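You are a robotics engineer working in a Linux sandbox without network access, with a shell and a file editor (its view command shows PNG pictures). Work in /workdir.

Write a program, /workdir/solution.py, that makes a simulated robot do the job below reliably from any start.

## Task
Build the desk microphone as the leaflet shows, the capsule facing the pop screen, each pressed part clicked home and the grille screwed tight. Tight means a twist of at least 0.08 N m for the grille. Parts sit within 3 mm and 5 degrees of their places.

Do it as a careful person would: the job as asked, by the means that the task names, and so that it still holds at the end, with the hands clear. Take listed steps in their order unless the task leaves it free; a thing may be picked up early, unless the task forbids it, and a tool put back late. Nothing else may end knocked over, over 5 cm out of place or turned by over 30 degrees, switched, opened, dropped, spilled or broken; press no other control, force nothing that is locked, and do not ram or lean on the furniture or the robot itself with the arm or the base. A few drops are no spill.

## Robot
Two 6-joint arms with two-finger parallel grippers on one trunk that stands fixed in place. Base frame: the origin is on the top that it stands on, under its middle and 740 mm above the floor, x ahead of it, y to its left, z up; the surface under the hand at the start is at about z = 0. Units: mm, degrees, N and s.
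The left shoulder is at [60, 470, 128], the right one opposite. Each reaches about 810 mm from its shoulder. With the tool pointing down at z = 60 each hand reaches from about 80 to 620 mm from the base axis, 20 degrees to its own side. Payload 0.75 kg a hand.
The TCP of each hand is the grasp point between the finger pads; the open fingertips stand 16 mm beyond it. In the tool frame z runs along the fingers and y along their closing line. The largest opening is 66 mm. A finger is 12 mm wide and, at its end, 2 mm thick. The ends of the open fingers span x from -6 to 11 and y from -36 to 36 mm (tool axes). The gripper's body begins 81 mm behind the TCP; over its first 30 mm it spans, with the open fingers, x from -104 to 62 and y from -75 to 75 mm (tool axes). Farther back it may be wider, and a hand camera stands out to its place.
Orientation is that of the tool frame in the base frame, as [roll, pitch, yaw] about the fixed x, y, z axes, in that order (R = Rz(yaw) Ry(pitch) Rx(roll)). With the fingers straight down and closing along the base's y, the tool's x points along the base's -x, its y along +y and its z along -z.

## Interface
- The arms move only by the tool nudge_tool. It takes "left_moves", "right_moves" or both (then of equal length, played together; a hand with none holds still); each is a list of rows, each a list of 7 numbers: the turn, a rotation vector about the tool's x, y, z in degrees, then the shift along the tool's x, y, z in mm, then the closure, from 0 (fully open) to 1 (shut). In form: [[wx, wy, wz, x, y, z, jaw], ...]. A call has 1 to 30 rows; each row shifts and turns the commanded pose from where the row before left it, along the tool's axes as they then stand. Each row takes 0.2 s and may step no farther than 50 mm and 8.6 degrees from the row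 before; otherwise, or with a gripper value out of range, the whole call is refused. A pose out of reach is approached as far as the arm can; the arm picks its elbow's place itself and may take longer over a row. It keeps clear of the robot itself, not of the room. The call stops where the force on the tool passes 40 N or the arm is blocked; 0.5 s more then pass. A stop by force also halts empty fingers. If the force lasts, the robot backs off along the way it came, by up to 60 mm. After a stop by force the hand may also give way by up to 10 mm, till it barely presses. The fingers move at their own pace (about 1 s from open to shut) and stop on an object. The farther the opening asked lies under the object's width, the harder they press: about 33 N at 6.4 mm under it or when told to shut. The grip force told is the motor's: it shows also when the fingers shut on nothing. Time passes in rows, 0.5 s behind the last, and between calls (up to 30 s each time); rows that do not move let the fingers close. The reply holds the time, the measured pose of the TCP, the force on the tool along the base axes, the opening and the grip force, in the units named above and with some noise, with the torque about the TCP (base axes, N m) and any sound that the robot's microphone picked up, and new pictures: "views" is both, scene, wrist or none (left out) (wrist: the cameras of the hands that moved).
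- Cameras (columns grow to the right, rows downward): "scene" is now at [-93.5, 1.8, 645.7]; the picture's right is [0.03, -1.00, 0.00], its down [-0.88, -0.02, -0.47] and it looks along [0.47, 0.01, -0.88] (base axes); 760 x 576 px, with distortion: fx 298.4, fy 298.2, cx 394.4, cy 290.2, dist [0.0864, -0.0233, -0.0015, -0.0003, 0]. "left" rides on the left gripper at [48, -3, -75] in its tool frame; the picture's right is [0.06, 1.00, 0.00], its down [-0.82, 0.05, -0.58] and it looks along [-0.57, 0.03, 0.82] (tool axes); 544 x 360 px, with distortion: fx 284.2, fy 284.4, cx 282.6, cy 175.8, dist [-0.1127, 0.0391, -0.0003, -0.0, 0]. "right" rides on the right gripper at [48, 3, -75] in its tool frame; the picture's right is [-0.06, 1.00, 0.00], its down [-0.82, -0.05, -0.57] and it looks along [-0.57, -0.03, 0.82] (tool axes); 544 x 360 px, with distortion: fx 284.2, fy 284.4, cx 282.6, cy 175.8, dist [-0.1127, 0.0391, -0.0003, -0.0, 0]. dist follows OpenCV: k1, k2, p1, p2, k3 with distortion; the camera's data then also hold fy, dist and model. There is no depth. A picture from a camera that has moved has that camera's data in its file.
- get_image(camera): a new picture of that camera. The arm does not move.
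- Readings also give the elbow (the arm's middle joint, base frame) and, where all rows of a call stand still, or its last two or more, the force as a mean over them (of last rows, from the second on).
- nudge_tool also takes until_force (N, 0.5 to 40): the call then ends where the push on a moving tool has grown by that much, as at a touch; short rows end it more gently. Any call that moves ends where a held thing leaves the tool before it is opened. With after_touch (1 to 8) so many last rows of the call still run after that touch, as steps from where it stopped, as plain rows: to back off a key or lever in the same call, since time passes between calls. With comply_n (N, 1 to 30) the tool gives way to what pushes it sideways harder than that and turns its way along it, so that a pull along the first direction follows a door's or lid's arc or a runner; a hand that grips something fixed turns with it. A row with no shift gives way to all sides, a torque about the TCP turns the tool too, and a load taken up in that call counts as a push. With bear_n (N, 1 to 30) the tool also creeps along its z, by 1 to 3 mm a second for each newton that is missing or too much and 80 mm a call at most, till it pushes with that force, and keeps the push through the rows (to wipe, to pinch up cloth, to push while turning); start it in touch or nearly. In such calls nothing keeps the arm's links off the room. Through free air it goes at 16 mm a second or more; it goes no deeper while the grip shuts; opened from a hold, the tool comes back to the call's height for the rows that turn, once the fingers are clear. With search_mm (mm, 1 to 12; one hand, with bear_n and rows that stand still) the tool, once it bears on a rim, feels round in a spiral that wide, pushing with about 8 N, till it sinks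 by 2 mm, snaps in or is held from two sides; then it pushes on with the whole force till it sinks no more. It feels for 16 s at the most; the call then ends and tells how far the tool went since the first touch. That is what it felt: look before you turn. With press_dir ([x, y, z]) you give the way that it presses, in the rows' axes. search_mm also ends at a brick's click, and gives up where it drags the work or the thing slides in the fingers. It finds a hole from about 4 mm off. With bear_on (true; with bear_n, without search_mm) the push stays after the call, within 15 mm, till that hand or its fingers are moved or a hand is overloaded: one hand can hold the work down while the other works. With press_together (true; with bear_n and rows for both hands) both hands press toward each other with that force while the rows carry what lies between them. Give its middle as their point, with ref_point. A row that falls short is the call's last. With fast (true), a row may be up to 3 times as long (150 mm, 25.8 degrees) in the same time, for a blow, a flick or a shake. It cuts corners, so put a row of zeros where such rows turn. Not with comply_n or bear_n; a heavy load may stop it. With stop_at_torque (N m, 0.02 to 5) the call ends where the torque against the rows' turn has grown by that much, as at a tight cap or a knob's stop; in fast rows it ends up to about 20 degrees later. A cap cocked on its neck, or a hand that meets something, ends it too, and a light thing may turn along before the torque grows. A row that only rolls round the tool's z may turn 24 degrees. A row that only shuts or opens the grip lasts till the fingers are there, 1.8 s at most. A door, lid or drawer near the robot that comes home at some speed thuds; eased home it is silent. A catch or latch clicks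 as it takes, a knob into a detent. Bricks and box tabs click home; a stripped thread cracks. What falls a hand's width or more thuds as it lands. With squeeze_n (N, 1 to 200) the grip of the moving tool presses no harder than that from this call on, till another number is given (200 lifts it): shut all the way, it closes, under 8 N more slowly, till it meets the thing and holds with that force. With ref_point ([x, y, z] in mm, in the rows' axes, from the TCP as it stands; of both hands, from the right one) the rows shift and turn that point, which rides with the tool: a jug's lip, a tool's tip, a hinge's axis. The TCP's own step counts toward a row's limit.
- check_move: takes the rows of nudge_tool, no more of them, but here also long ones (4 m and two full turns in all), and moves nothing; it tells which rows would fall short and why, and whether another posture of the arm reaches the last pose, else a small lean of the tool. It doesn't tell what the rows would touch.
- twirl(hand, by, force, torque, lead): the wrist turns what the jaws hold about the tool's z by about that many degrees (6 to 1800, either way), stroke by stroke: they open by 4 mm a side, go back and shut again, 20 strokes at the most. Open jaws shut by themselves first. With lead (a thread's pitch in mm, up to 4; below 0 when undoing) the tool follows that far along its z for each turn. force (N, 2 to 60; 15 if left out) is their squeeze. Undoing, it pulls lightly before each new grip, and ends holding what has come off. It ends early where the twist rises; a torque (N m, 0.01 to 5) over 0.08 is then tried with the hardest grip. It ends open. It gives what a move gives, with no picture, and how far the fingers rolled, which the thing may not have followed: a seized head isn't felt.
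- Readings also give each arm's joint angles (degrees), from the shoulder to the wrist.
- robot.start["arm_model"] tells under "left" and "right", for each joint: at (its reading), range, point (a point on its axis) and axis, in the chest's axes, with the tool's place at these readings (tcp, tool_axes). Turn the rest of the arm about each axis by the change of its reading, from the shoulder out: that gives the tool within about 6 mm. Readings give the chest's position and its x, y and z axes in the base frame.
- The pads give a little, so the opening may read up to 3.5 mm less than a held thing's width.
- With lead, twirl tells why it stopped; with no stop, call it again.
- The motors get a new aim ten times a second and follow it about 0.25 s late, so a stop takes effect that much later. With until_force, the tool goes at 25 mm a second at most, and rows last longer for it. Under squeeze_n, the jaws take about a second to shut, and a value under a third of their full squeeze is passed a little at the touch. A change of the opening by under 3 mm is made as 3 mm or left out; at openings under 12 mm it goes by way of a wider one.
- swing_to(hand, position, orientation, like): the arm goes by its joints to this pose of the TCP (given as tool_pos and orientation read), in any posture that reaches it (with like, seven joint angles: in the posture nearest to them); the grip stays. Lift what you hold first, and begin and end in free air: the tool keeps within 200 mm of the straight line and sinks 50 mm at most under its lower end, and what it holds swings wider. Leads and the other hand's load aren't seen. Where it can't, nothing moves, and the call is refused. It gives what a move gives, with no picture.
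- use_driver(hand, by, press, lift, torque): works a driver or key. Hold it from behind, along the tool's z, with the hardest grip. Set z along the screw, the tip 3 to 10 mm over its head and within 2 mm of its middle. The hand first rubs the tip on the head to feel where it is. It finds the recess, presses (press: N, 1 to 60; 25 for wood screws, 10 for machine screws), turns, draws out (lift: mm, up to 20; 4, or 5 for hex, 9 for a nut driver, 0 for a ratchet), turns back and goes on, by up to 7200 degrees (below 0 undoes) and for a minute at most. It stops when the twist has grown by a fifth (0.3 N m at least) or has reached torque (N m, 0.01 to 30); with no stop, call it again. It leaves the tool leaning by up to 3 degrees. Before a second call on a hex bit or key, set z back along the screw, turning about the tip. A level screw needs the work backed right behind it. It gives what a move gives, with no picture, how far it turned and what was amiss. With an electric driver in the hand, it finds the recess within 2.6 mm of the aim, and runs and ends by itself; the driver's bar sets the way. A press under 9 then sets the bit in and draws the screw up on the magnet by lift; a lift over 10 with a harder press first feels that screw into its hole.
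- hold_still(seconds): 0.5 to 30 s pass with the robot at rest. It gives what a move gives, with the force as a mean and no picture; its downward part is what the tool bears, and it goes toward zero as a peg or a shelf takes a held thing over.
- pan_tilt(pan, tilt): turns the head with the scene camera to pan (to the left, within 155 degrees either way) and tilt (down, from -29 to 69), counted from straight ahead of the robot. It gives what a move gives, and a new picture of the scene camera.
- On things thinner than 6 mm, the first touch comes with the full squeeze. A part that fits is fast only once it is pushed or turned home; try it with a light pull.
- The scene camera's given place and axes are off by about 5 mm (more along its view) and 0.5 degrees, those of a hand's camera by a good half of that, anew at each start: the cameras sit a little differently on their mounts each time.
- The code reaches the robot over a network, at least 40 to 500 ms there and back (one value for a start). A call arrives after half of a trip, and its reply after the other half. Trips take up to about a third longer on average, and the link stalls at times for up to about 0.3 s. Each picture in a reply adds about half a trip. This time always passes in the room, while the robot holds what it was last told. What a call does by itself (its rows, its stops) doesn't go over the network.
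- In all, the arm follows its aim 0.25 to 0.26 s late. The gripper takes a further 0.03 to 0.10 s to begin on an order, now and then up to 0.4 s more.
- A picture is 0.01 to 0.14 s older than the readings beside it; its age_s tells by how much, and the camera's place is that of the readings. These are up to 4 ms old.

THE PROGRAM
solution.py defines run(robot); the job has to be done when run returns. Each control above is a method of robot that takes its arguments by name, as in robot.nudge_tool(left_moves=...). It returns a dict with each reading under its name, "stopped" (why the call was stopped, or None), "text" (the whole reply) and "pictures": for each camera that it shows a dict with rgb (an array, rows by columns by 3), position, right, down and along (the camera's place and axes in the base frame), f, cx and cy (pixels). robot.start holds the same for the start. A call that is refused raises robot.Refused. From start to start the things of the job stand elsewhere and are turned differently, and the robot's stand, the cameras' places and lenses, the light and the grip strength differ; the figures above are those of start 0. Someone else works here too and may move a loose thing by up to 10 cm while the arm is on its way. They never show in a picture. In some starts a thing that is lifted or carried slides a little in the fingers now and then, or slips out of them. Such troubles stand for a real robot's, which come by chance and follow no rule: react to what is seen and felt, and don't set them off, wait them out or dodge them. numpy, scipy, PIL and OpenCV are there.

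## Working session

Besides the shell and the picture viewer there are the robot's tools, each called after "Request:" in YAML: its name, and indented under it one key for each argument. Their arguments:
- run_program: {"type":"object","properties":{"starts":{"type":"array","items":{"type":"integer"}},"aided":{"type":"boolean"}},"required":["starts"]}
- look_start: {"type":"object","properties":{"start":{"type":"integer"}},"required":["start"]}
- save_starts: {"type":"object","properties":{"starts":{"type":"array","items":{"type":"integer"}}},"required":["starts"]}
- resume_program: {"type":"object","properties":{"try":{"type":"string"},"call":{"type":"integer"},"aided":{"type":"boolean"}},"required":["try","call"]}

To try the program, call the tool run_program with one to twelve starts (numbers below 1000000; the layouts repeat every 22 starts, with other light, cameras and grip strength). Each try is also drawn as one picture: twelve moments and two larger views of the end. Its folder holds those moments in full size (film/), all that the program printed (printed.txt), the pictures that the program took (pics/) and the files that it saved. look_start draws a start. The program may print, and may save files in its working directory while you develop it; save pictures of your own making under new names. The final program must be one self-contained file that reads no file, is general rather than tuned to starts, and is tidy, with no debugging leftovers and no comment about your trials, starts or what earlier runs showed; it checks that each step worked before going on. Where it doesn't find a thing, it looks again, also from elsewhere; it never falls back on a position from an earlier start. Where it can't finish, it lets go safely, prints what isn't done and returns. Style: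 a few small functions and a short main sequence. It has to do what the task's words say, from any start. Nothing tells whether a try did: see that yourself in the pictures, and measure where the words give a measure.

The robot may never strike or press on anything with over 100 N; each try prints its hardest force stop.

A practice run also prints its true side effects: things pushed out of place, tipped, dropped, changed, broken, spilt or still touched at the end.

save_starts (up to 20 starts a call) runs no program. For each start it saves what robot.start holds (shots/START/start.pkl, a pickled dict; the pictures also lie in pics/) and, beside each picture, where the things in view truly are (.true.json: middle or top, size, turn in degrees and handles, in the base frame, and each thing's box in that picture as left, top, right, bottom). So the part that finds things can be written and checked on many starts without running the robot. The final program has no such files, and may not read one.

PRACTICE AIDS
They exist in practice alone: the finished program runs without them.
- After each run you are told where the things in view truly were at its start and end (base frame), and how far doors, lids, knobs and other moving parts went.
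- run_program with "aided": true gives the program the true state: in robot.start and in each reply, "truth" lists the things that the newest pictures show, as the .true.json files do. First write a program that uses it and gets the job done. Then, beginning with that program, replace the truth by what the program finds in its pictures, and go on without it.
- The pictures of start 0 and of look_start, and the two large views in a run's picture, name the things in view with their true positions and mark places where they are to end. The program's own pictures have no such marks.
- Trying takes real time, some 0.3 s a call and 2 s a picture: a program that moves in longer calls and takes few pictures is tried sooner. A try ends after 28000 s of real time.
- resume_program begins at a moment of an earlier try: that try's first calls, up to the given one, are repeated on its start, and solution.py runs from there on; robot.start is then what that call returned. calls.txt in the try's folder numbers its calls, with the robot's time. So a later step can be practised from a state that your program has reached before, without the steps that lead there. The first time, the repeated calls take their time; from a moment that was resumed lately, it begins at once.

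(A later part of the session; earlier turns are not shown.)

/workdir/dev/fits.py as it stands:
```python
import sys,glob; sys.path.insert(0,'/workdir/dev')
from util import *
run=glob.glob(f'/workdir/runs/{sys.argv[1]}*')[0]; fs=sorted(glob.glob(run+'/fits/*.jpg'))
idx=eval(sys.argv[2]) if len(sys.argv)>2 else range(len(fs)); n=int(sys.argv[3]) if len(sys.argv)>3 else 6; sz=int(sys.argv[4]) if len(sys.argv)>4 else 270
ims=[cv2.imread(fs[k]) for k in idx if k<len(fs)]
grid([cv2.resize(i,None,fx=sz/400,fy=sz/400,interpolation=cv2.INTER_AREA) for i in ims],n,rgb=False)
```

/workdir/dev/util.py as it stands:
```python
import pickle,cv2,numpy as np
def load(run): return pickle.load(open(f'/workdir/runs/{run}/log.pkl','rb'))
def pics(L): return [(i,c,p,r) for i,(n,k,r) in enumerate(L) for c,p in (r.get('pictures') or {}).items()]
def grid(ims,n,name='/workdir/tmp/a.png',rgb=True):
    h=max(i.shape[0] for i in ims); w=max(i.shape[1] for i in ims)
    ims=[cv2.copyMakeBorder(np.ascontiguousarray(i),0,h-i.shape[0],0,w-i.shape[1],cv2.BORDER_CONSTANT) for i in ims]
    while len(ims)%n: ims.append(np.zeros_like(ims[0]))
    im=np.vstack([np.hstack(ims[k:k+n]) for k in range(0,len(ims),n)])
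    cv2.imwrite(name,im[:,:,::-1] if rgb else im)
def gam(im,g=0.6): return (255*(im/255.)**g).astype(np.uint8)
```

View /workdir/tmp/a.png

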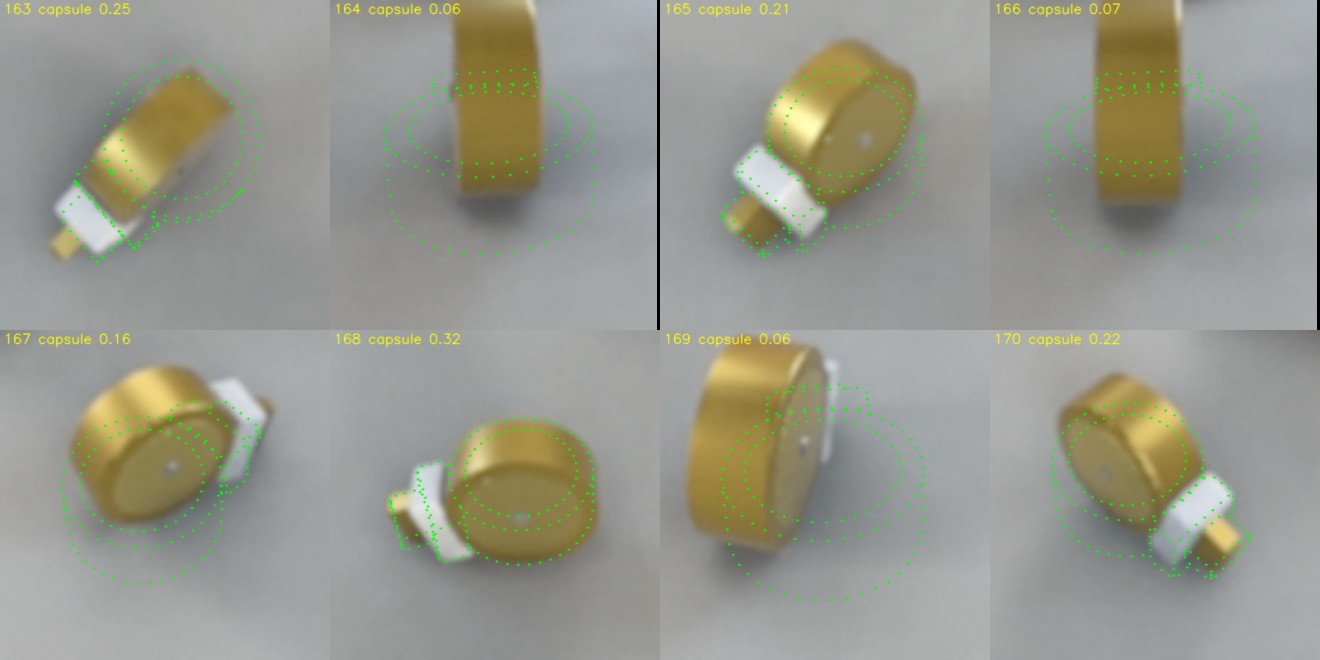

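```bash
cd /workdir; for s in 17 18; do echo "--- $s"; python dev/brief.py 024_start$s 8 70 | grep -v "LOCATE\|INSPECT" | cut -c1-170| head -36; done
```

```text
--- 17
[463 838] ==== 8 capsule
[470 852] placed capsule [ 15. -279. 6.] lean 90 miss 1
fit160 look capsule 0.53 -0.1 -0.0 -0.0 -0.1 -0.0 0.0
[474 852] plan 6.9 right w32 tip 90 tilt 15 15 [ 96. -5. 143. 0. 58. 0.] [ 94. 5. 130. -19. 38. -110.] to [ 74. -138. 17.]
[474 852] PICK capsule
fit161 look capsule 0.48 0.0 -0.0 -0.0 -0.2 0.1 -0.0
[483 879] grip 0 -> 36.0 32.8
[488 886] PRINT Trying again: the fingers missed the capsule.
[495 898] placed capsule [ 19. -278. 6.] lean 90 miss 1
fit162 look capsule 0.48 -0.4 0.0 -0.0 0.0 -0.1 0.0
[499 898] plan 6.9 right w32 tip 90 tilt 15 15 [ 95. -5. 143. 0. 58. -0.] [ 94. 5. 130. -19. 39. -110.] to [ 74. -138. 17.]
[499 898] PICK capsule
fit163 look capsule 0.49 0.4 -0.0 0.0 -0.1 -0.1 -0.1
[506 920] grip 0 -> 30.3 32.7
fit164 chec capsule 0.17 0.0 0.0 0.0 -0.0 0.6 -0.5 /0.37 /0.40
[508 924] SET_DOWN capsule
fit167 chec capsule 0.31 -0.0 -0.0 -0.0 0.1 -0.0 0.0 /0.37 /0.41
[512 935] press 4 settled [ 1.41 0.42 -0.33][-0.2 0.1 -0.2]
      (-0.2,-0.2)1.9/1 (-0.1,-0.7)-0.3/1 (0.1,-0.4)-1.7/11 (0.2,-0.1)-1.7/14 (0.4,0.0)-2.1/20
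[531 969] placed capsule [ 73. -158. 6.] lean 90 miss 2
fit170 look capsule 0.49 -0.1 0.0 -0.0 0.1 0.0 0.1
[535 980] plan 2.4 left w32 tip None tilt 30 60 [ 83. 40. 75. 23. 40. -43.] [ 56. -4. 123. 81. 30. 83.] to [219. 49. 182.]
[535 980] PICK capsule
fit171 look capsule 0.53 -0.1 0.0 -0.0 -0.4 0.9 -0.2
[542 995] grip 0 -> 30.3 32.8
fit172 chec capsule 0.47 0.5 0.1 -0.1 -1.3 0.2 -0.9 /0.52 /0.55
[544 999] FIT_ON capsule
fit175 chec capsule 0.50 -0.0 0.0 0.0 -0.0 -0.0 -0.0 /0.56 /0.60
fit178 look foot 0.56 0.3 -0.1 0.0 1.2 0.1 -0.8
fit179 chec capsule 0.60 0.0 0.0 -0.0 0.0 -0.0 -0.0 /0.60 /0.60
fit182 look foot 0.56 0.1 -0.1 -0.0 0.2 -0.0 0.1
[552 1020] press 10.4 settled [0.45 0.02 0.38][ 0.3 0.2 -0.1]
      (0.2,0.3)7.8/0 (0.2,0.1)4.8/1 (-0.1,0.4)3.0/1 (-0.2,0.2)2.1/2 (-0.1,-0.0)2.0/2 (0.0,-0.4)1.9/7 (0.0,-0.3)1.9/12 (-0.1,-0.3)1.7/17 (-0.1,-0.0)1.8/20
[562 1032] SOUND snap
      (-0.1,0.5)-0.0/22*
fit183 chec capsule 0.33 0.0 -0.2 -0.0 0.5 0.0 0.3 /0.61 /0.56
--- 18
[459 704] ==== 8 capsule
[466 713] placed capsule [ 195. -423. 6.] lean 90 miss 1
fit160 look capsule 0.52 -0.1 0.0 -0.0 -0.0 -0.0 -0.0
[469 713] plan 12.1 right w32 tip 90 tilt 30 30 [ 15. -1. 145. 13. 65. 12.] [ 52. 33. 90. 38. 46. 100.] to [307. -4. 15.]
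[469 713] PICK capsule
fit161 look capsule 0.39 -0.3 -0.0 -0.1 0.0 -0.1 -0.8
[481 733] grip 0 -> 36.1 30.0
[486 739] PRINT Trying again: the fingers missed the capsule.
[493 748] placed capsule [ 196. -420. 6.] lean 90 miss 1
fit162 look capsule 0.56 -0.6 0.0 0.0 0.0 -0.2 -0.0
[496 748] plan 11.8 right w32 tip 90 tilt 30 30 [ 17. -1. 144. 12. 65. 11.] [ 52. 33. 90. 38. 46. 100.] to [307. -4. 15.]
[496 748] PICK capsule
fit163 look capsule 0.47 -0.4 -0.0 -0.0 0.1 0.1 -0.5
[507 767] grip 0 -> 35.9 30.2
[513 774] PRINT Trying again: the fingers missed the capsule.
[520 786] placed capsule [ 197. -416. 6.] lean 90 miss 1
fit164 look capsule 0.54 -0.0 0.0 -0.0 0.0 -0.0 0.0
[523 786] plan 12.2 right w32 tip 90 tilt 30 30 [ 19. -0. 144. 11. 65. 10.] [ 52. 33. 90. 38. 46. 100.] to [307. -4. 15.]
[523 786] PICK capsule
fit165 look capsule 0.48 -0.0 -0.0 -0.0 -0.1 -0.5 -0.5
[532 808] grip 0 -> 37.0 29.8
[537 815] PRINT Trying again: the fingers missed the capsule.
[544 825] placed capsule [ 197. -409. 6.] lean 90 miss 1
fit166 look capsule 0.52 0.1 -0.0 0.0 0.1 0.1 -0.0
[546 825] plan 11.4 right w32 tip 90 tilt 15 15 [ 26. -13. 151. 8. 55. 15.] [56. 41. 70. 18. 68. 91.] to [306. 2. 17.]
[546 825] PICK capsule
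fit167 look capsule 0.53 0.1 -0.0 -0.0 -0.1 -0.3 -0.3
[555 848] grip 0 -> 35.6 30.1
[557 851] STOPPED stopped in row 1 (right hand): the held thing left the tool; the commanded pose is now the measured one
[557 851] stopped in row 1 (right hand): the held thing left the tool; the commanded pose is now the measured one
[560 855] PRINT Trying again: the fingers missed the capsule.
[567 863] placed capsule [ 198. -404. 6.] lean 90 miss 1
fit168 look capsule 0.57 0.2 0.0 0.0 -0.0 0.1 -0.0
[569 863] plan 11.6 right w32 tip 90 tilt 15 15 [ 28. -12. 151. 8. 55. 13.] [56. 41. 70. 18. 68. 91.] to [306. 2. 17.]
[569 863] PICK capsule
fit169 look capsule 0.49 0.3 -0.0 -0.0 0.1 0.3 -0.5
```

```bash
cd /workdir; for s in 29 16; do echo "--- $s"; python dev/brief.py 024_start$s 8 70 | grep -v "LOCATE\|INSPECT" | cut -c1-170| head -36; done; grep -h twirl runs/024*/dev.txt | cut -c1-140 | head -50
```

```text
--- 29
[455 814] ==== 8 capsule
[462 829] placed capsule [ 108. -300. 6.] lean 90 miss 8
fit168 look capsule 0.45 0.0 0.0 -0.0 0.1 -0.1 0.0
[464 829] plan 6.7 right w32 tip 90 tilt 15 15 [ 98. -10. 149. -16. 56. -33.] [ 69. 12. 121. 5. 64. 26.] to [ 146. -189. 17.]
[464 829] PICK capsule
fit169 look capsule 0.54 0.2 -0.1 0.0 0.1 1.0 -0.5
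[472 850] grip 0 -> 30.0 29.8
fit170 chec capsule 0.31 0.2 0.1 -0.1 -0.3 1.5 -1.1 /0.40 /0.50
[474 854] SET_DOWN capsule
fit173 chec capsule 0.46 0.0 -0.0 -0.0 0.1 0.0 0.0 /0.47 /0.49
[479 866] press 4 settled [ 0.46 -0.55 0.55][-0.1 -0.1 0.1]
      (-0.1,0.2)1.7/3 (-0.0,0.1)1.0/7 (-0.1,0.3)0.3/15
[494 892] placed capsule [ 140. -222. 6.] lean 90 miss 7
fit176 look capsule 0.45 -0.2 0.0 0.0 0.1 -0.0 0.1
[498 902] plan 2.3 left w32 tip None tilt 30 60 [ 84. 54. 50. 4. 45. -15.] [ 63. -3. 123. 77. 34. 76.] to [171. 40. 182.]
[498 902] PICK capsule
fit177 look capsule 0.17 0.1 0.0 0.0 -0.4 -0.4 -0.3
[501 912] PRINT Trying again: the capsule is not where it was.
[508 928] placed capsule [ 139. -222. 6.] lean 90 miss 7
fit178 look capsule 0.51 0.2 0.0 -0.0 -0.0 0.1 -0.0
[512 937] plan 2.3 left w32 tip None tilt 30 60 [ 84. 54. 50. 4. 46. -15.] [ 63. -3. 123. 77. 34. 76.] to [171. 40. 182.]
[512 937] PICK capsule
fit179 look capsule 0.16 0.0 0.0 -0.0 -0.1 0.1 -0.1
[515 947] PRINT Trying again: the capsule is not where it was.
[523 967] placed capsule [ 139. -222. 6.] lean 90 miss 8
fit180 look capsule 0.48 -0.2 0.0 0.0 0.0 -0.1 0.0
[528 981] plan 2.3 left w32 tip None tilt 30 60 [ 84. 54. 50. 4. 46. -17.] [ 63. -3. 123. 77. 34. 76.] to [171. 40. 182.]
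[528 981] PICK capsule
fit181 look capsule 0.20 0.1 0.0 0.0 -0.3 -1.1 -0.0
[531 990] PRINT Trying again: the capsule is not where it was.
[538 1006] placed capsule [ 139. -222. 6.] lean 90 miss 7
fit182 look capsule 0.53 0.2 0.0 0.0 0.0 0.1 0.0
[542 1016] plan 2.3 left w32 tip None tilt 30 60 [ 84. 54. 50. 4. 46. -16.] [ 63. -3. 123. 77. 34. 76.] to [171. 40. 182.]
[542 1016] PICK capsule
fit183 look capsule 0.16 0.0 0.0 -0.0 -0.3 -0.3 -0.1
[545 1025] PRINT Trying again: the capsule is not where it was.
--- 16
[444 775] ==== 8 capsule
[451 790] placed capsule [ 2. -185. 6.] lean 90 miss 2
fit158 look capsule 0.52 -0.0 0.0 -0.0 0.0 -0.0 0.0
[453 790] plan 7.5 right w32 tip 90 tilt 0 0 [100. 7. 125. 2. 48. 33.] [ 90. 6. 126. 2. 47. -30.] to [ 52. -153. 18.]
[453 790] PICK capsule
fit159 look capsule 0.51 -0.2 -0.0 0.0 -0.1 0.0 -0.5
[461 814] grip 0 -> 30.2 32.8
fit160 chec capsule 0.49 -0.4 0.0 -0.0 0.1 0.0 -0.3 /0.48 /0.50
[463 817] SET_DOWN capsule
fit163 chec capsule 0.45 0.0 0.0 -0.0 -0.0 0.0 -0.0 /0.47 /0.47
[467 826] press 4 settled [ 0.09 1.2 -0.83][-0.2 0. 0. ]
      (-0.0,-0.6)1.2/1 (0.1,-0.7)0.7/14 (0.2,-0.4)0.7/20
[483 851] placed capsule [ 80. -170. 6.] lean 90 miss 3
fit166 look capsule 0.55 -0.1 -0.0 -0.0 -0.1 0.0 -0.1
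[485 851] plan 3.1 right w32 tip None tilt 30 60 [104. 19. 114. -20. 71. 149.] [ 60. -8. 128. 83. 28. 86.] to [189. -53. 182.]
[485 851] PICK capsule
fit167 look capsule 0.03 0.0 -0.0 0.0 -0.0 0.0 -0.0
[488 865] PRINT Trying again: the capsule is not where it was.
[491 872] doubt capsule 0.00 miss 89!!
[495 880] placed capsule [ 1. -206. 6.] lean 90 miss 3
fit168 look capsule 0.55 -0.0 0.0 0.0 0.0 -0.0 -0.0
[497 880] plan 4.0 right w32 tip None tilt 30 60 [117. 18. 115. -14. 74. 159.] [ 60. -8. 128. 83. 28. 86.] to [189. -53. 182.]
[497 880] PICK capsule
fit169 look capsule 0.56 -0.3 -0.1 -0.1 0.1 1.0 0.5
[507 900] grip 0 -> 30.2 33.1
fit170 chec capsule 0.56 0.1 0.1 -0.1 -0.1 0.1 0.2 /0.58 /0.56
[509 904] FIT_ON capsule
fit173 chec capsule 0.63 0.0 0.0 0.0 0.0 0.0 0.0 /0.63 /0.64
fit176 look foot 0.43 -0.2 -0.1 -0.1 1.6 0.1 -0.7
fit177 chec capsule 0.63 -0.0 0.0 0.0 0.0 -0.0 -0.0 /0.64 /0.65
fit180 look foot 0.41 -0.1 -0.0 0.0 0.2 0.0 0.2
[518 925] press 10.0 settled [-0.33 0.26 0.02][ 0.3 -0.1 0.1]
      (0.5,0.3)8.1/1 (0.4,0.4)7.7/5 (0.5,-0.8)2.8/2 (0.7,0.3)2.5/4 (0.7,0.3)2.5/9 (0.7,0.3)2.4/13 (0.7,0.5)2.1/19
[526 933] SOUND snap
      (0.5,-0.3)1.0/19*
fit181 chec capsule 0.58 0.0 -0.1 0.0 0.3 0.0 0.3 /0.60 /0.60
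[581 955]    twirl [213.6, -37.2, 184.5] None 331.0
[587 1036]    twirl [213.4, -37.8, 194.0] None 283.0
[592 1112]    twirl [212.5, -35.5, 193.8] None 156.0
[597 1192]    twirl [213.0, -36.4, 175.3] the twist at the wrist rose to the torque asked for 356.0
[602 1213]    twirl [211.8, -38.0, 201.0] the twist at the wrist rose to the torque asked for 5.0
[596 1114]    twirl [190.6, -43.0, 188.6] None 600.0
[602 1190]    twirl [189.8, -43.7, 190.3] None 511.0
[608 1221]    twirl [188.2, -44.6, 201.7] the twist at the wrist rose to the torque asked for 18.0
[614 1245]    twirl [188.3, -43.0, 202.7] the twist at the wrist rose to the torque asked for 0.0
[632 1220]    twirl [219.9, 39.1, 173.9] None 600.0
[638 1299]    twirl [220.7, 37.1, 193.9] the twist at the wrist rose to the torque asked for 458.0
[645 1331]    twirl [220.1, 36.4, 202.5] the twist at the wrist rose to the torque asked for 0.0
[747 1216]    twirl [164.5, -58.3, 192.4] None 600.0
[753 1276]    twirl [164.4, -61.2, 182.0] the twist at the wrist rose to the torque asked for 468.0
[759 1303]    twirl [168.6, -57.5, 203.0] the twist at the wrist rose to the torque asked for 0.0
[536 834]    twirl [258.3, -7.3, 175.6] None 215.0
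[561 942]    twirl [117.8, -7.7, 184.1] None 600.0
[566 1015]    twirl [119.9, -11.0, 201.0] None 332.0
[574 1074]    twirl [119.2, -9.5, 185.5] the twist at the wrist rose to the torque asked for 156.0
[580 1096]    twirl [119.0, -8.6, 199.8] the twist at the wrist rose to the torque asked for 5.0
[726 1170]    twirl [146.6, 127.3, 199.1] None 600.0
[731 1220]    twirl [145.2, 128.1, 201.6] the twist at the wrist rose to the torque asked for 459.0
[735 1240]    twirl [147.4, 128.6, 200.5] the twist at the wrist rose to the torque asked for 0.0
[668 1357]    twirl [160.4, 17.2, 175.9] None 600.0
[672 1414]    twirl [160.4, 18.1, 183.1] the twist at the wrist rose to the torque asked for 458.0
[677 1439]    twirl [160.1, 17.0, 197.9] the twist at the wrist rose to the torque asked for 8.0
[535 836]    twirl [136.6, 55.0, 198.1] None 600.0
[540 885]    twirl [137.5, 54.6, 198.8] the twist at the wrist rose to the torque asked for 458.0
[546 910]    twirl [137.3, 55.9, 204.4] the twist at the wrist rose to the torque asked for 12.0
[551 930]    twirl [136.9, 54.2, 202.6] the twist at the wrist rose to the torque asked for 0.0
[570 943]    twirl [212.2, -6.7, 185.1] None 322.0
[576 1027]    twirl [210.1, -9.5, 180.6] None 251.0
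[583 1111]    twirl [215.6, -7.0, 168.9] None 233.0
[589 1192]    twirl [214.8, -6.8, 167.4] None 193.0
[596 1226]    twirl [210.2, -6.6, 198.3] the twist at the wrist rose to the torque asked for 101.0
[601 1249]    twirl [208.9, -6.5, 196.8] the twist at the wrist rose to the torque asked for 5.0
```

```bash
cd /workdir; python dev/fits.py 024_start29 "[169,170,177,179]" 4 330; cp tmp/a.png tmp/b1.png; python dev/fits.py 024_start18 "[161,163,165,167]" 4 330; cp tmp/a.png tmp/b2.png;  python dev/fits.py 024_start17 "[161,163,164,165]" 4 330; python -c "
import cv2,numpy as np
cv2.imwrite('tmp/a.png',np.vstack([cv2.imread('tmp/'+n+'.png') for n in ('b1','b2','a')]))"; grep -A45 "==== 8" runs/024_start18/dev.txt | grep -v "search\|survey" | cut -c1-150 | tail -22
```

```text
[493 748]     placed capsule [ 196. -420.    6.] lean 90 miss 1
[493 748]   fit162 look capsule q=0.56 d [-0.56  0.    0.    0.01 -0.17 -0.01] prior [4.  0.2 0.2 0.7 3.5 3.1] 0.2s
[496 748]   plan 11.8 right w32 tip 90 tilt 30 30 [ 17.  -1. 144.  12.  65.  11.] [ 52.  33.  90.  38.  46. 100.] to [307.  -4.  15.]
[496 748]  PICK capsule
[499 758]   fit163 look capsule q=0.47 d [-0.39 -0.01 -0.    0.1   0.09 -0.47] prior [1.2 0.2 0.2 0.5 0.7 0.5] 0.2s
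[501 762]       settle off [-0.01 -0.49  1.08] rot [ 0.1 -0.3 -0.6] F [ 5.2 -3.5 14.3] op 47.6
[507 767]     grip 0 -> 35.9 30.2
[508 769]     grip 35.9 -> 36.8 3.8
[511 771]     grip 52.8 -> 52.4 0.0
[513 774]     grip 66 -> 65.8 0.0
[513 774] PRINT Trying again: the fingers missed the capsule.
[513 774]  LOCATE capsule
[516 778]    head 0 69
[516 778]  INSPECT capsule
[520 786]     placed capsule [ 197. -416.    6.] lean 90 miss 1
[520 786]   fit164 look capsule q=0.54 d [-0.04  0.01 -0.    0.04 -0.01  0.01] prior [4.  0.2 0.2 0.6 3.5 3.1] 0.2s
[523 786]   plan 12.2 right w32 tip 90 tilt 30 30 [ 19.  -0. 144.  11.  65.  10.] [ 52.  33.  90.  38.  46. 100.] to [307.  -4.  15.]
[523 786]  PICK capsule
[526 801]   fit165 look capsule q=0.48 d [-0.02 -0.   -0.01 -0.07 -0.5  -0.46] prior [1.1 0.2 0.2 0.5 0.7 0.7] 0.3s
[528 804]       settle off [1.3  1.01 0.47] rot [-0.3 -0.2 -0.2] F [ 7.6 -3.2 21.4] op 47.4
[532 808]     grip 0 -> 37.0 29.8
[533 810]     grip 37.0 -> 37.5 0.6
```

View /workdir/tmp/a.png

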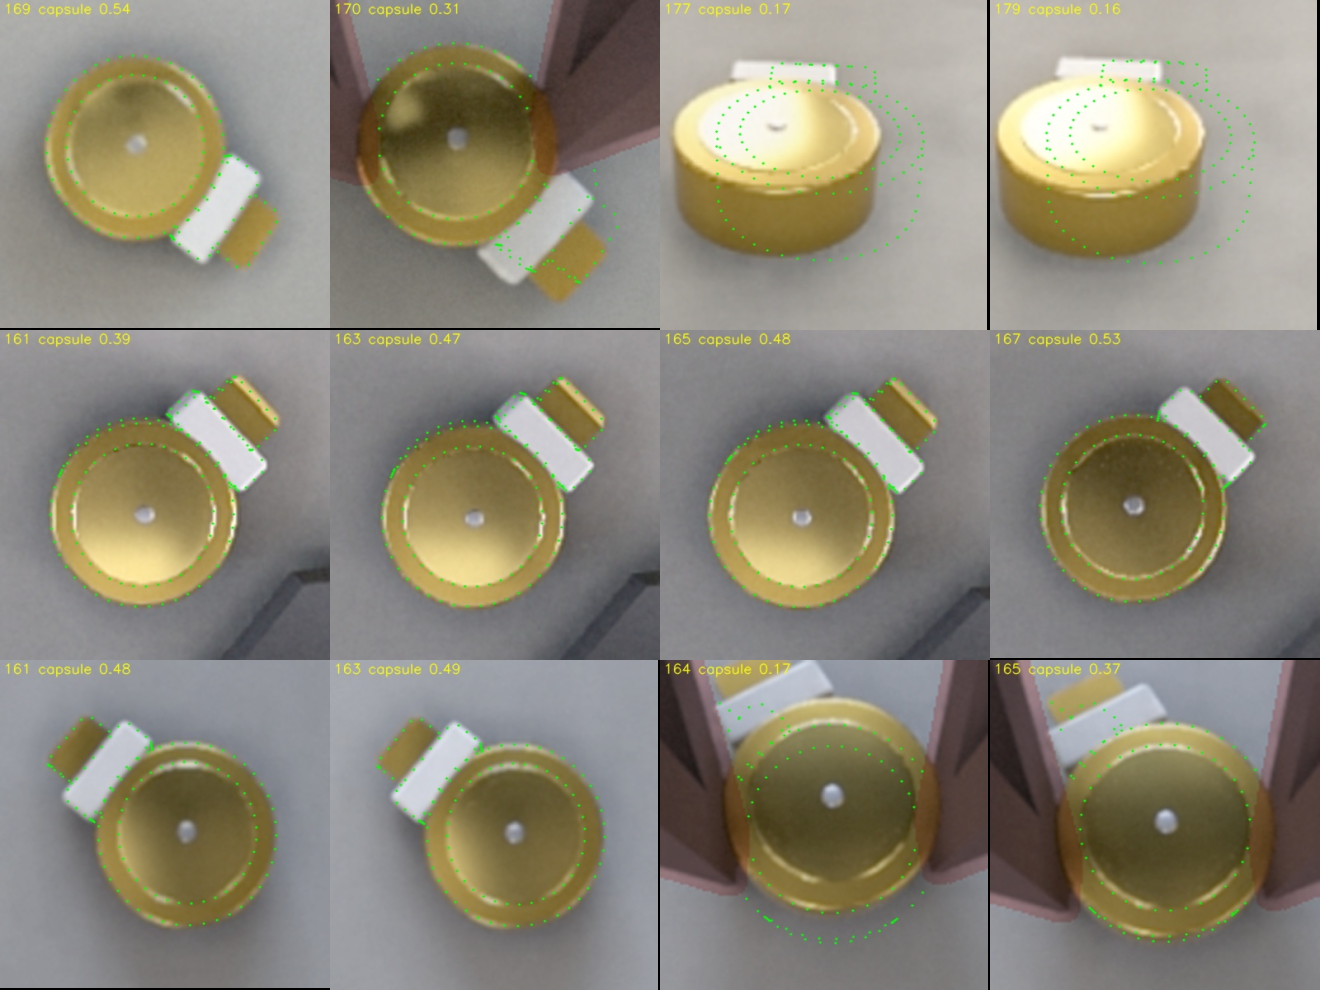

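```bash
cd /workdir; cat tmp/d3.py; python tmp/d3.py 2>&1 | tail -50
```

```text
exec(open('/workdir/dev/load.py').read())
P={p.name:p for p in make_parts()}
for d in sorted(glob.glob('/workdir/runs/02[234]*')):
    F=pickle.load(open(d+'/fits.pkl','rb')); L=pickle.load(open(d+'/calls.pkl','rb')); k=0
    while k<len(F)-2:
        if F[k]['fn']!='check_hold': k+=1; continue
        G=F[k:k+3]; k+=3; q=[g['out'][0] for g in G]; best=.15; lvl=-1
        for i in range(3):
            if q[i]>1.1*best+.03: best=q[i]; lvl=i
        dv=between(G[0]['prior'],G[lvl]['out'][1]); part=P[G[0]['name']]
        if lvl==2 or lvl==1 and (abs(dv[:3]).max()>3 or abs(dv[3:]).max()>3):
            t={t['name']:t for t in L[G[0]['n']-1][2].get('truth') or []}.get(part.name); e=[]
            for g in (G[0],G[lvl]):
                W=g['camera']@g['out'][1]; p=apply(W,part.points())
                e.append(f"{np.linalg.norm((p.min(0)+p.max(0))/2-t['centre']):.0f}mm/{abs(lean(W)-t['tilt']):.0f}" if t else '?')
            print(d[-9:].replace('_start','_'),k-3,part.name.split()[-1],lvl,np.round(q,2),dv.round().astype(int),*e)
3_28 49 damper 2 [0.53 0.61 0.62] [ 1  0  0  0  1 -1] 2mm/1 3mm/1
3_28 91 board 2 [0.5  0.56 0.61] [11  1  0 -1 10  0] 3mm/1 5mm/10
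3_33 8 knob 2 [0.51 0.59 0.6 ] [-1  1  0  0  0  1] 3mm/0 3mm/1
3_33 49 damper 2 [0.57 0.65 0.67] [-1  0  0  0 -1 -1] 3mm/0 4mm/1
3_33 87 board 1 [0.33 0.55 0.6 ] [ 4 -1 -1  0  2 -2] 3mm/0 2mm/3
3_33 95 board 2 [0.46 0.5  0.58] [10 -1  0  1  7  0] 2mm/5 1mm/4
3_33 99 board 1 [0.45 0.57 0.62] [-5  0  0  0 -4  2] 1mm/16 3mm/11
3_33 103 board 2 [0.49 0.55 0.59] [-2  0  0  0 -1 -1] 4mm/10 3mm/9
3_33 187 board 1 [0.52 0.6  0.63] [-4  0  0  0 -3  0] 2mm/11 2mm/7
3_33 203 board 2 [0.5  0.57 0.58] [ 0  0  0  0  0 -1] 3mm/7 2mm/6
3_34 87 board 2 [0.55 0.6  0.66] [-1  0 -1  0 -2  1] 2mm/1 1mm/2
3_34 131 board 1 [0.52 0.62 0.54] [-3  0  0  0 -4  1] 1mm/1 2mm/3
3_34 191 board 1 [0.53 0.64 0.49] [5 0 0 0 5 0] 2mm/2 2mm/3
3_34 244 deck 2 [0.47 0.49 0.55] [0 0 4 0 0 0] 3mm/0 3mm/0
3_35 38 tube 2 [0.51 0.59 0.59] [1 0 0 0 0 0] 5mm/0 5mm/1
4_14 87 board 2 [0.48 0.55 0.57] [0 0 0 0 0 1] 5mm/0 5mm/0
4_14 152 deck 2 [0.4  0.46 0.51] [2 1 2 0 0 0] 4mm/0 4mm/2
4_15 204 screen 2 [0.32 0.32 0.5 ] [ 0 -1 -6  1  0  2] 6mm/1 5mm/0
4_15 215 screen 2 [0.47 0.5  0.55] [ 0  0 -1  0  1  1] 7mm/0 8mm/0
4_16 11 knob 2 [0.51 0.58 0.59] [-1  0  0  0  0  1] 1mm/0 1mm/0
4_16 49 damper 2 [0.58 0.65 0.67] [-2 -1  0  0 -1 -1] 1mm/0 1mm/2
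4_16 223 screen 2 [0.46 0.53 0.54] [1 0 0 1 1 0] 2mm/0 2mm/0
4_17 164 capsule 1 [0.17 0.37 0.4 ] [ 0  1  1 -1  4 -3] 7mm/0 3mm/1
4_17 167 capsule 2 [0.31 0.37 0.41] [ 1 -1 -1  3  1  0] 3mm/1 3mm/0
4_17 172 capsule 2 [0.47 0.52 0.55] [ 1  0  0 -2  1  0] 2mm/0 3mm/0
4_17 175 capsule 2 [0.5  0.56 0.6 ] [-1  1  0  0 -1 -1] 3mm/0 2mm/0
4_18 191 capsule 2 [0.49 0.52 0.61] [ 6 -1  0  1  3  1] 2mm/6 2mm/0
4_18 241 screen 2 [0.43 0.49 0.54] [ 0  0 -1  0 -1  0] 3mm/0 3mm/1
4_21 46 damper 2 [0.53 0.6  0.63] [-2 -1  0  0  0 -1] 2mm/0 2mm/2
4_21 168 capsule 2 [0.42 0.5  0.59] [-2 -1  0 -1 -1  3] 4mm/0 7mm/1
4_21 187 grille 2 [0.39 0.45 0.47] [ 0 -1  0 -1  1  0] 3mm/0 3mm/1
4_26 8 knob 2 [0.52 0.58 0.61] [-1  0  0  0  0  1] 4mm/0 4mm/1
4_26 84 board 2 [0.6  0.65 0.69] [-3  0  0  0 -4 -2] 6mm/0 8mm/3
4_26 91 board 2 [0.44 0.48 0.52] [-6  1  0 -1 -7  2] 3mm/3 5mm/3
4_26 99 board 2 [0.56 0.61 0.65] [12  0  0  0  8  2] 5mm/6 4mm/5
4_26 208 deck 2 [0.46 0.53 0.54] [2 0 0 0 1 1] 1mm/1 1mm/0
4_26 268 screen 2 [0.41 0.48 0.61] [ -7  -2   1   4 -12  -5] 6mm/0 7mm/8
4_26 271 screen 1 [0.13 0.56 0.64] [ 3 -2 -2  4  6  2] 4mm/10 4mm/6
4_26 275 screen 2 [0.14 0.47 0.57] [ 2 -4 -4  6  5  1] 4mm/8 4mm/5
4_26 279 screen 1 [0.12 0.54 0.6 ] [ 0 -2 -2  4  0 -2] 6mm/8 8mm/6
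4_26 287 screen 1 [0.11 0.55 0.56] [ 0 -2 -1  3  0 -1] 7mm/10 9mm/9
4_26 291 screen 1 [0.49 0.64 0.64] [ 4  1 -1 -1  8  1] 8mm/12 6mm/8
4_26 295 screen 1 [0.2  0.58 0.67] [ 1 -2 -1  3  1  0] 8mm/9 8mm/7
4_26 299 screen 2 [0.56 0.6  0.67] [ 3  1 -1 -1  5 -1] 9mm/7 8mm/4
4_26 303 screen 2 [0.21 0.47 0.58] [ 2 -2 -3  4  4  0] 10mm/5 9mm/5
4_26 327 screen 2 [0.18 0.57 0.67] [ 6  4 -2 -6  8  0] 10mm/12 10mm/4
4_26 331 screen 2 [0.11 0.2  0.7 ] [  4   8   0 -14   6   0] 11mm/9 12mm/2
4_28 84 board 2 [0.55 0.58 0.65] [  0  31   0 -32   0   0] 6mm/0 16mm/31
4_29 92 board 2 [0.54 0.61 0.64] [ 0 -1  1  0  0  0] 8mm/0 8mm/1
4_29 170 capsule 2 [0.31 0.4  0.5 ] [ 9  4  1 -2  6 -1] 9mm/0 9mm/4
```

```bash
cd /workdir; python dev/brief.py 024_start28 4 30 | cut -c1-220; echo; python dev/brief.py 024_start26 4 40 | cut -c1-220
```

```text
[250 438] ==== 4 circuit board
[250 438] LOCATE circuit board
[253 445] INSPECT circuit board
[257 450] placed circuit board [ 2. 190. 6.] lean 0 miss 5
fit82 look board 0.56 0.0 -0.0 -0.5 0.1 -0.0 0.0
[259 450] plan 0.6 left w26 tip None tilt 0 0 [100. -4. 128. 1. 59. 15.] [ 78. 6. 100. 1. 77. 90.] to [130. 95. 135.]
[259 450] PICK circuit board
fit83 look board 0.66 0.0 0.0 -0.5 0.1 -0.0 -0.0
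[267 462] grip 0 -> 24.9 26.8
fit84 chec board 0.55 0.1 -0.1 -0.2 0.3 -0.0 0.1 /0.58 /0.65
[269 464] FIT_ON circuit board
fit87 chec board 0.53 -0.0 0.1 0.0 -0.1 0.0 -0.0 /0.35 /0.48
fit90 look foot 0.50 -0.0 -0.1 -0.1 -0.3 0.5 0.2
fit91 chec board 0.56 0.0 -0.0 0.0 -0.0 0.0 -0.0 /0.33 /0.41
fit94 look foot 0.52 -0.0 -0.1 -0.0 0.1 -0.1 -0.1
[277 479] press 10.2 settled [ 0.21 -0.06 -0.79][ 0.1 -0. -0.2]
      (0.1,-0.1)8.1/0 (0.4,-0.4)5.7/1 (0.3,-0.1)3.9/2 (0.3,0.6)2.5/2 (0.8,0.2)1.6/2 (0.9,0.3)0.1/1 (0.7,0.9)-0.9/2 (1.1,0.6)-1.8/0 (1.0,0.3)-2.8/2 (1.0,0.8)-4.7/1
fit95 chec board 0.51 0.0 0.0 0.0 -0.0 0.0 -0.0 /0.32 /0.50
fit98 look foot 0.55 -0.0 -0.1 -0.1 -0.0 -0.1 -0.1
fit99 look foot 0.55 -0.0 -0.1 -0.0 0.0 -0.1 0.1
fit100 look board 0.18 0.2 0.0 0.0 -0.8 0.2 0.0
[294 494] LOCATE circuit board
[297 500] seated True home False [0. 0. 0. 0.35 1.55 1. ]
[297 500] seated True home False [0. 0. 0. 0.35 1.55 1. ]
[297 500] PUSH_HOME circuit board
fit101 look foot 0.51 -0.0 -0.0 -0.0 -0.1 -0.3 0.1
fit102 look board 0.33 -0.0 -0.0 0.4 -14.8 -0.2 -0.0
[302 513] grip 0 -> 0.0 21.0
[308 525] press 4.5 settled [-0.57 -0.14 0.26][ 0.2 -0.1 -0. ]
      (-0.1,-0.5)2.3/2 (-0.2,-0.3)0.4/2 (-0.1,-0.1)-1.0/3 (-0.0,-0.7)-2.8/2 (-0.2,-0.6)-4.4/1

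[238 352] ==== 4 circuit board
[238 352] LOCATE circuit board
[241 357] INSPECT circuit board
[245 362] placed circuit board [ 204. -265. 6.] lean 0 miss 6
fit82 look board 0.62 -0.0 0.0 -0.1 -0.0 0.0 0.0
[249 362] plan 9.5 right w12 tip None tilt 30 30 [ 80. -10. 141. -39. 54. 117.] [82. 30. 70. 3. 49. -8.] to [141. 120. 136.]
[249 362] PICK circuit board
fit83 look board 0.51 0.0 -0.0 -0.4 -0.1 -0.1 -0.0
[256 375] grip 0 -> 10.8 33.0
fit84 chec board 0.60 -0.0 -0.4 0.1 0.3 -0.2 -0.2 /0.65 /0.69
[258 378] FIT_ON circuit board
fit87 chec board 0.53 -0.0 0.0 -0.0 -0.0 -0.1 -0.1 /0.56 /0.58
fit90 look foot 0.62 -0.1 -0.1 0.0 1.0 -0.4 -0.2
fit91 chec board 0.44 -0.0 -0.0 0.0 0.0 -0.0 -0.0 /0.48 /0.52
fit94 look foot 0.56 -0.0 -0.0 0.0 0.1 -0.2 0.0
[270 403] press 11.2 settled [ 0.27 -0.2 0.17][ 0.1 -0.1 -0. ]
      (-0.2,0.4)8.5/2 (-0.6,0.5)6.4/10 (-0.4,0.9)6.4/11 (-0.5,1.2)6.4/12
fit95 chec board 0.50 -0.0 0.0 -0.0 -0.0 -0.0 0.0 /0.58 /0.64
fit98 look foot 0.54 -0.0 -0.0 0.0 -0.0 -0.2 0.1
fit99 chec board 0.56 0.0 -0.1 -0.0 0.1 0.0 -0.1 /0.61 /0.65
fit102 look foot 0.57 -0.0 -0.0 0.0 0.0 -0.1 0.1
[286 427] press 11.4 settled [0.31 0.34 0.44][ 0.1 -0.2 -0.1]
      (0.2,0.4)9.8/10 (0.2,0.4)9.7/13 (0.1,0.4)9.7/10 (-0.3,-1.2)3.2/11 (-0.0,-0.0)3.1/11 (-0.1,0.1)3.0/13
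fit103 chec board 0.57 0.0 0.1 -0.0 -0.1 -0.0 -0.1 /0.56 /0.61
fit106 look foot 0.68 -0.0 0.0 0.1 -0.1 -0.1 0.1
fit107 chec board 0.55 -0.1 -0.0 0.0 0.0 -0.2 -0.0 /0.56 /0.59
fit110 look foot 0.67 -0.0 -0.0 -0.0 0.0 0.0 -0.0
[301 448] press 10.5 settled [ 0.13 0.4 -0.46][-0. 0. -0.1]
      (-0.3,0.7)10.1/3 (-0.6,0.6)9.2/9 (-1.3,-0.7)6.5/2 (-1.1,-0.7)4.9/5 (-1.1,-0.7)4.2/4 (-1.3,-0.4)3.5/6 (-1.3,-0.4)3.4/7 (-1.4,-0.4)3.0/14
fit111 chec board 0.58 -0.0 0.0 0.0 0.0 -0.0 -0.0 /0.60 /0.61
fit114 look foot 0.67 -0.0 -0.0 0.0 -0.1 0.3 0.1
fit115 chec board 0.57 0.1 -0.1 0.0 0.1 0.1 -0.1 /0.61 /0.61
fit118 look foot 0.67 -0.0 0.0 -0.0 0.3 -0.0 -0.1
[323 480] press 11.7 settled [0.84 0.52 0.69][ 0.3 -0. 0.2]
      (-0.3,-0.4)9.7/13 (-0.2,-0.2)9.7/12 (-0.2,-0.1)9.7/13
fit119 chec board 0.51 0.0 0.0 -0.0 -0.0 0.1 0.0 /0.55 /0.57
fit122 look foot 0.68 -0.0 0.0 0.0 -0.2 -0.1 -0.1
fit123 chec board 0.60 0.0 -0.0 0.0 0.0 0.1 -0.0 /0.63 /0.62
fit126 look foot 0.59 -0.0 0.0 0.0 -0.1 0.1 0.1
[340 508] press 14.5 settled [ 0.45 -0.15 3.53][ 0.3 0.1 -0.1]
```

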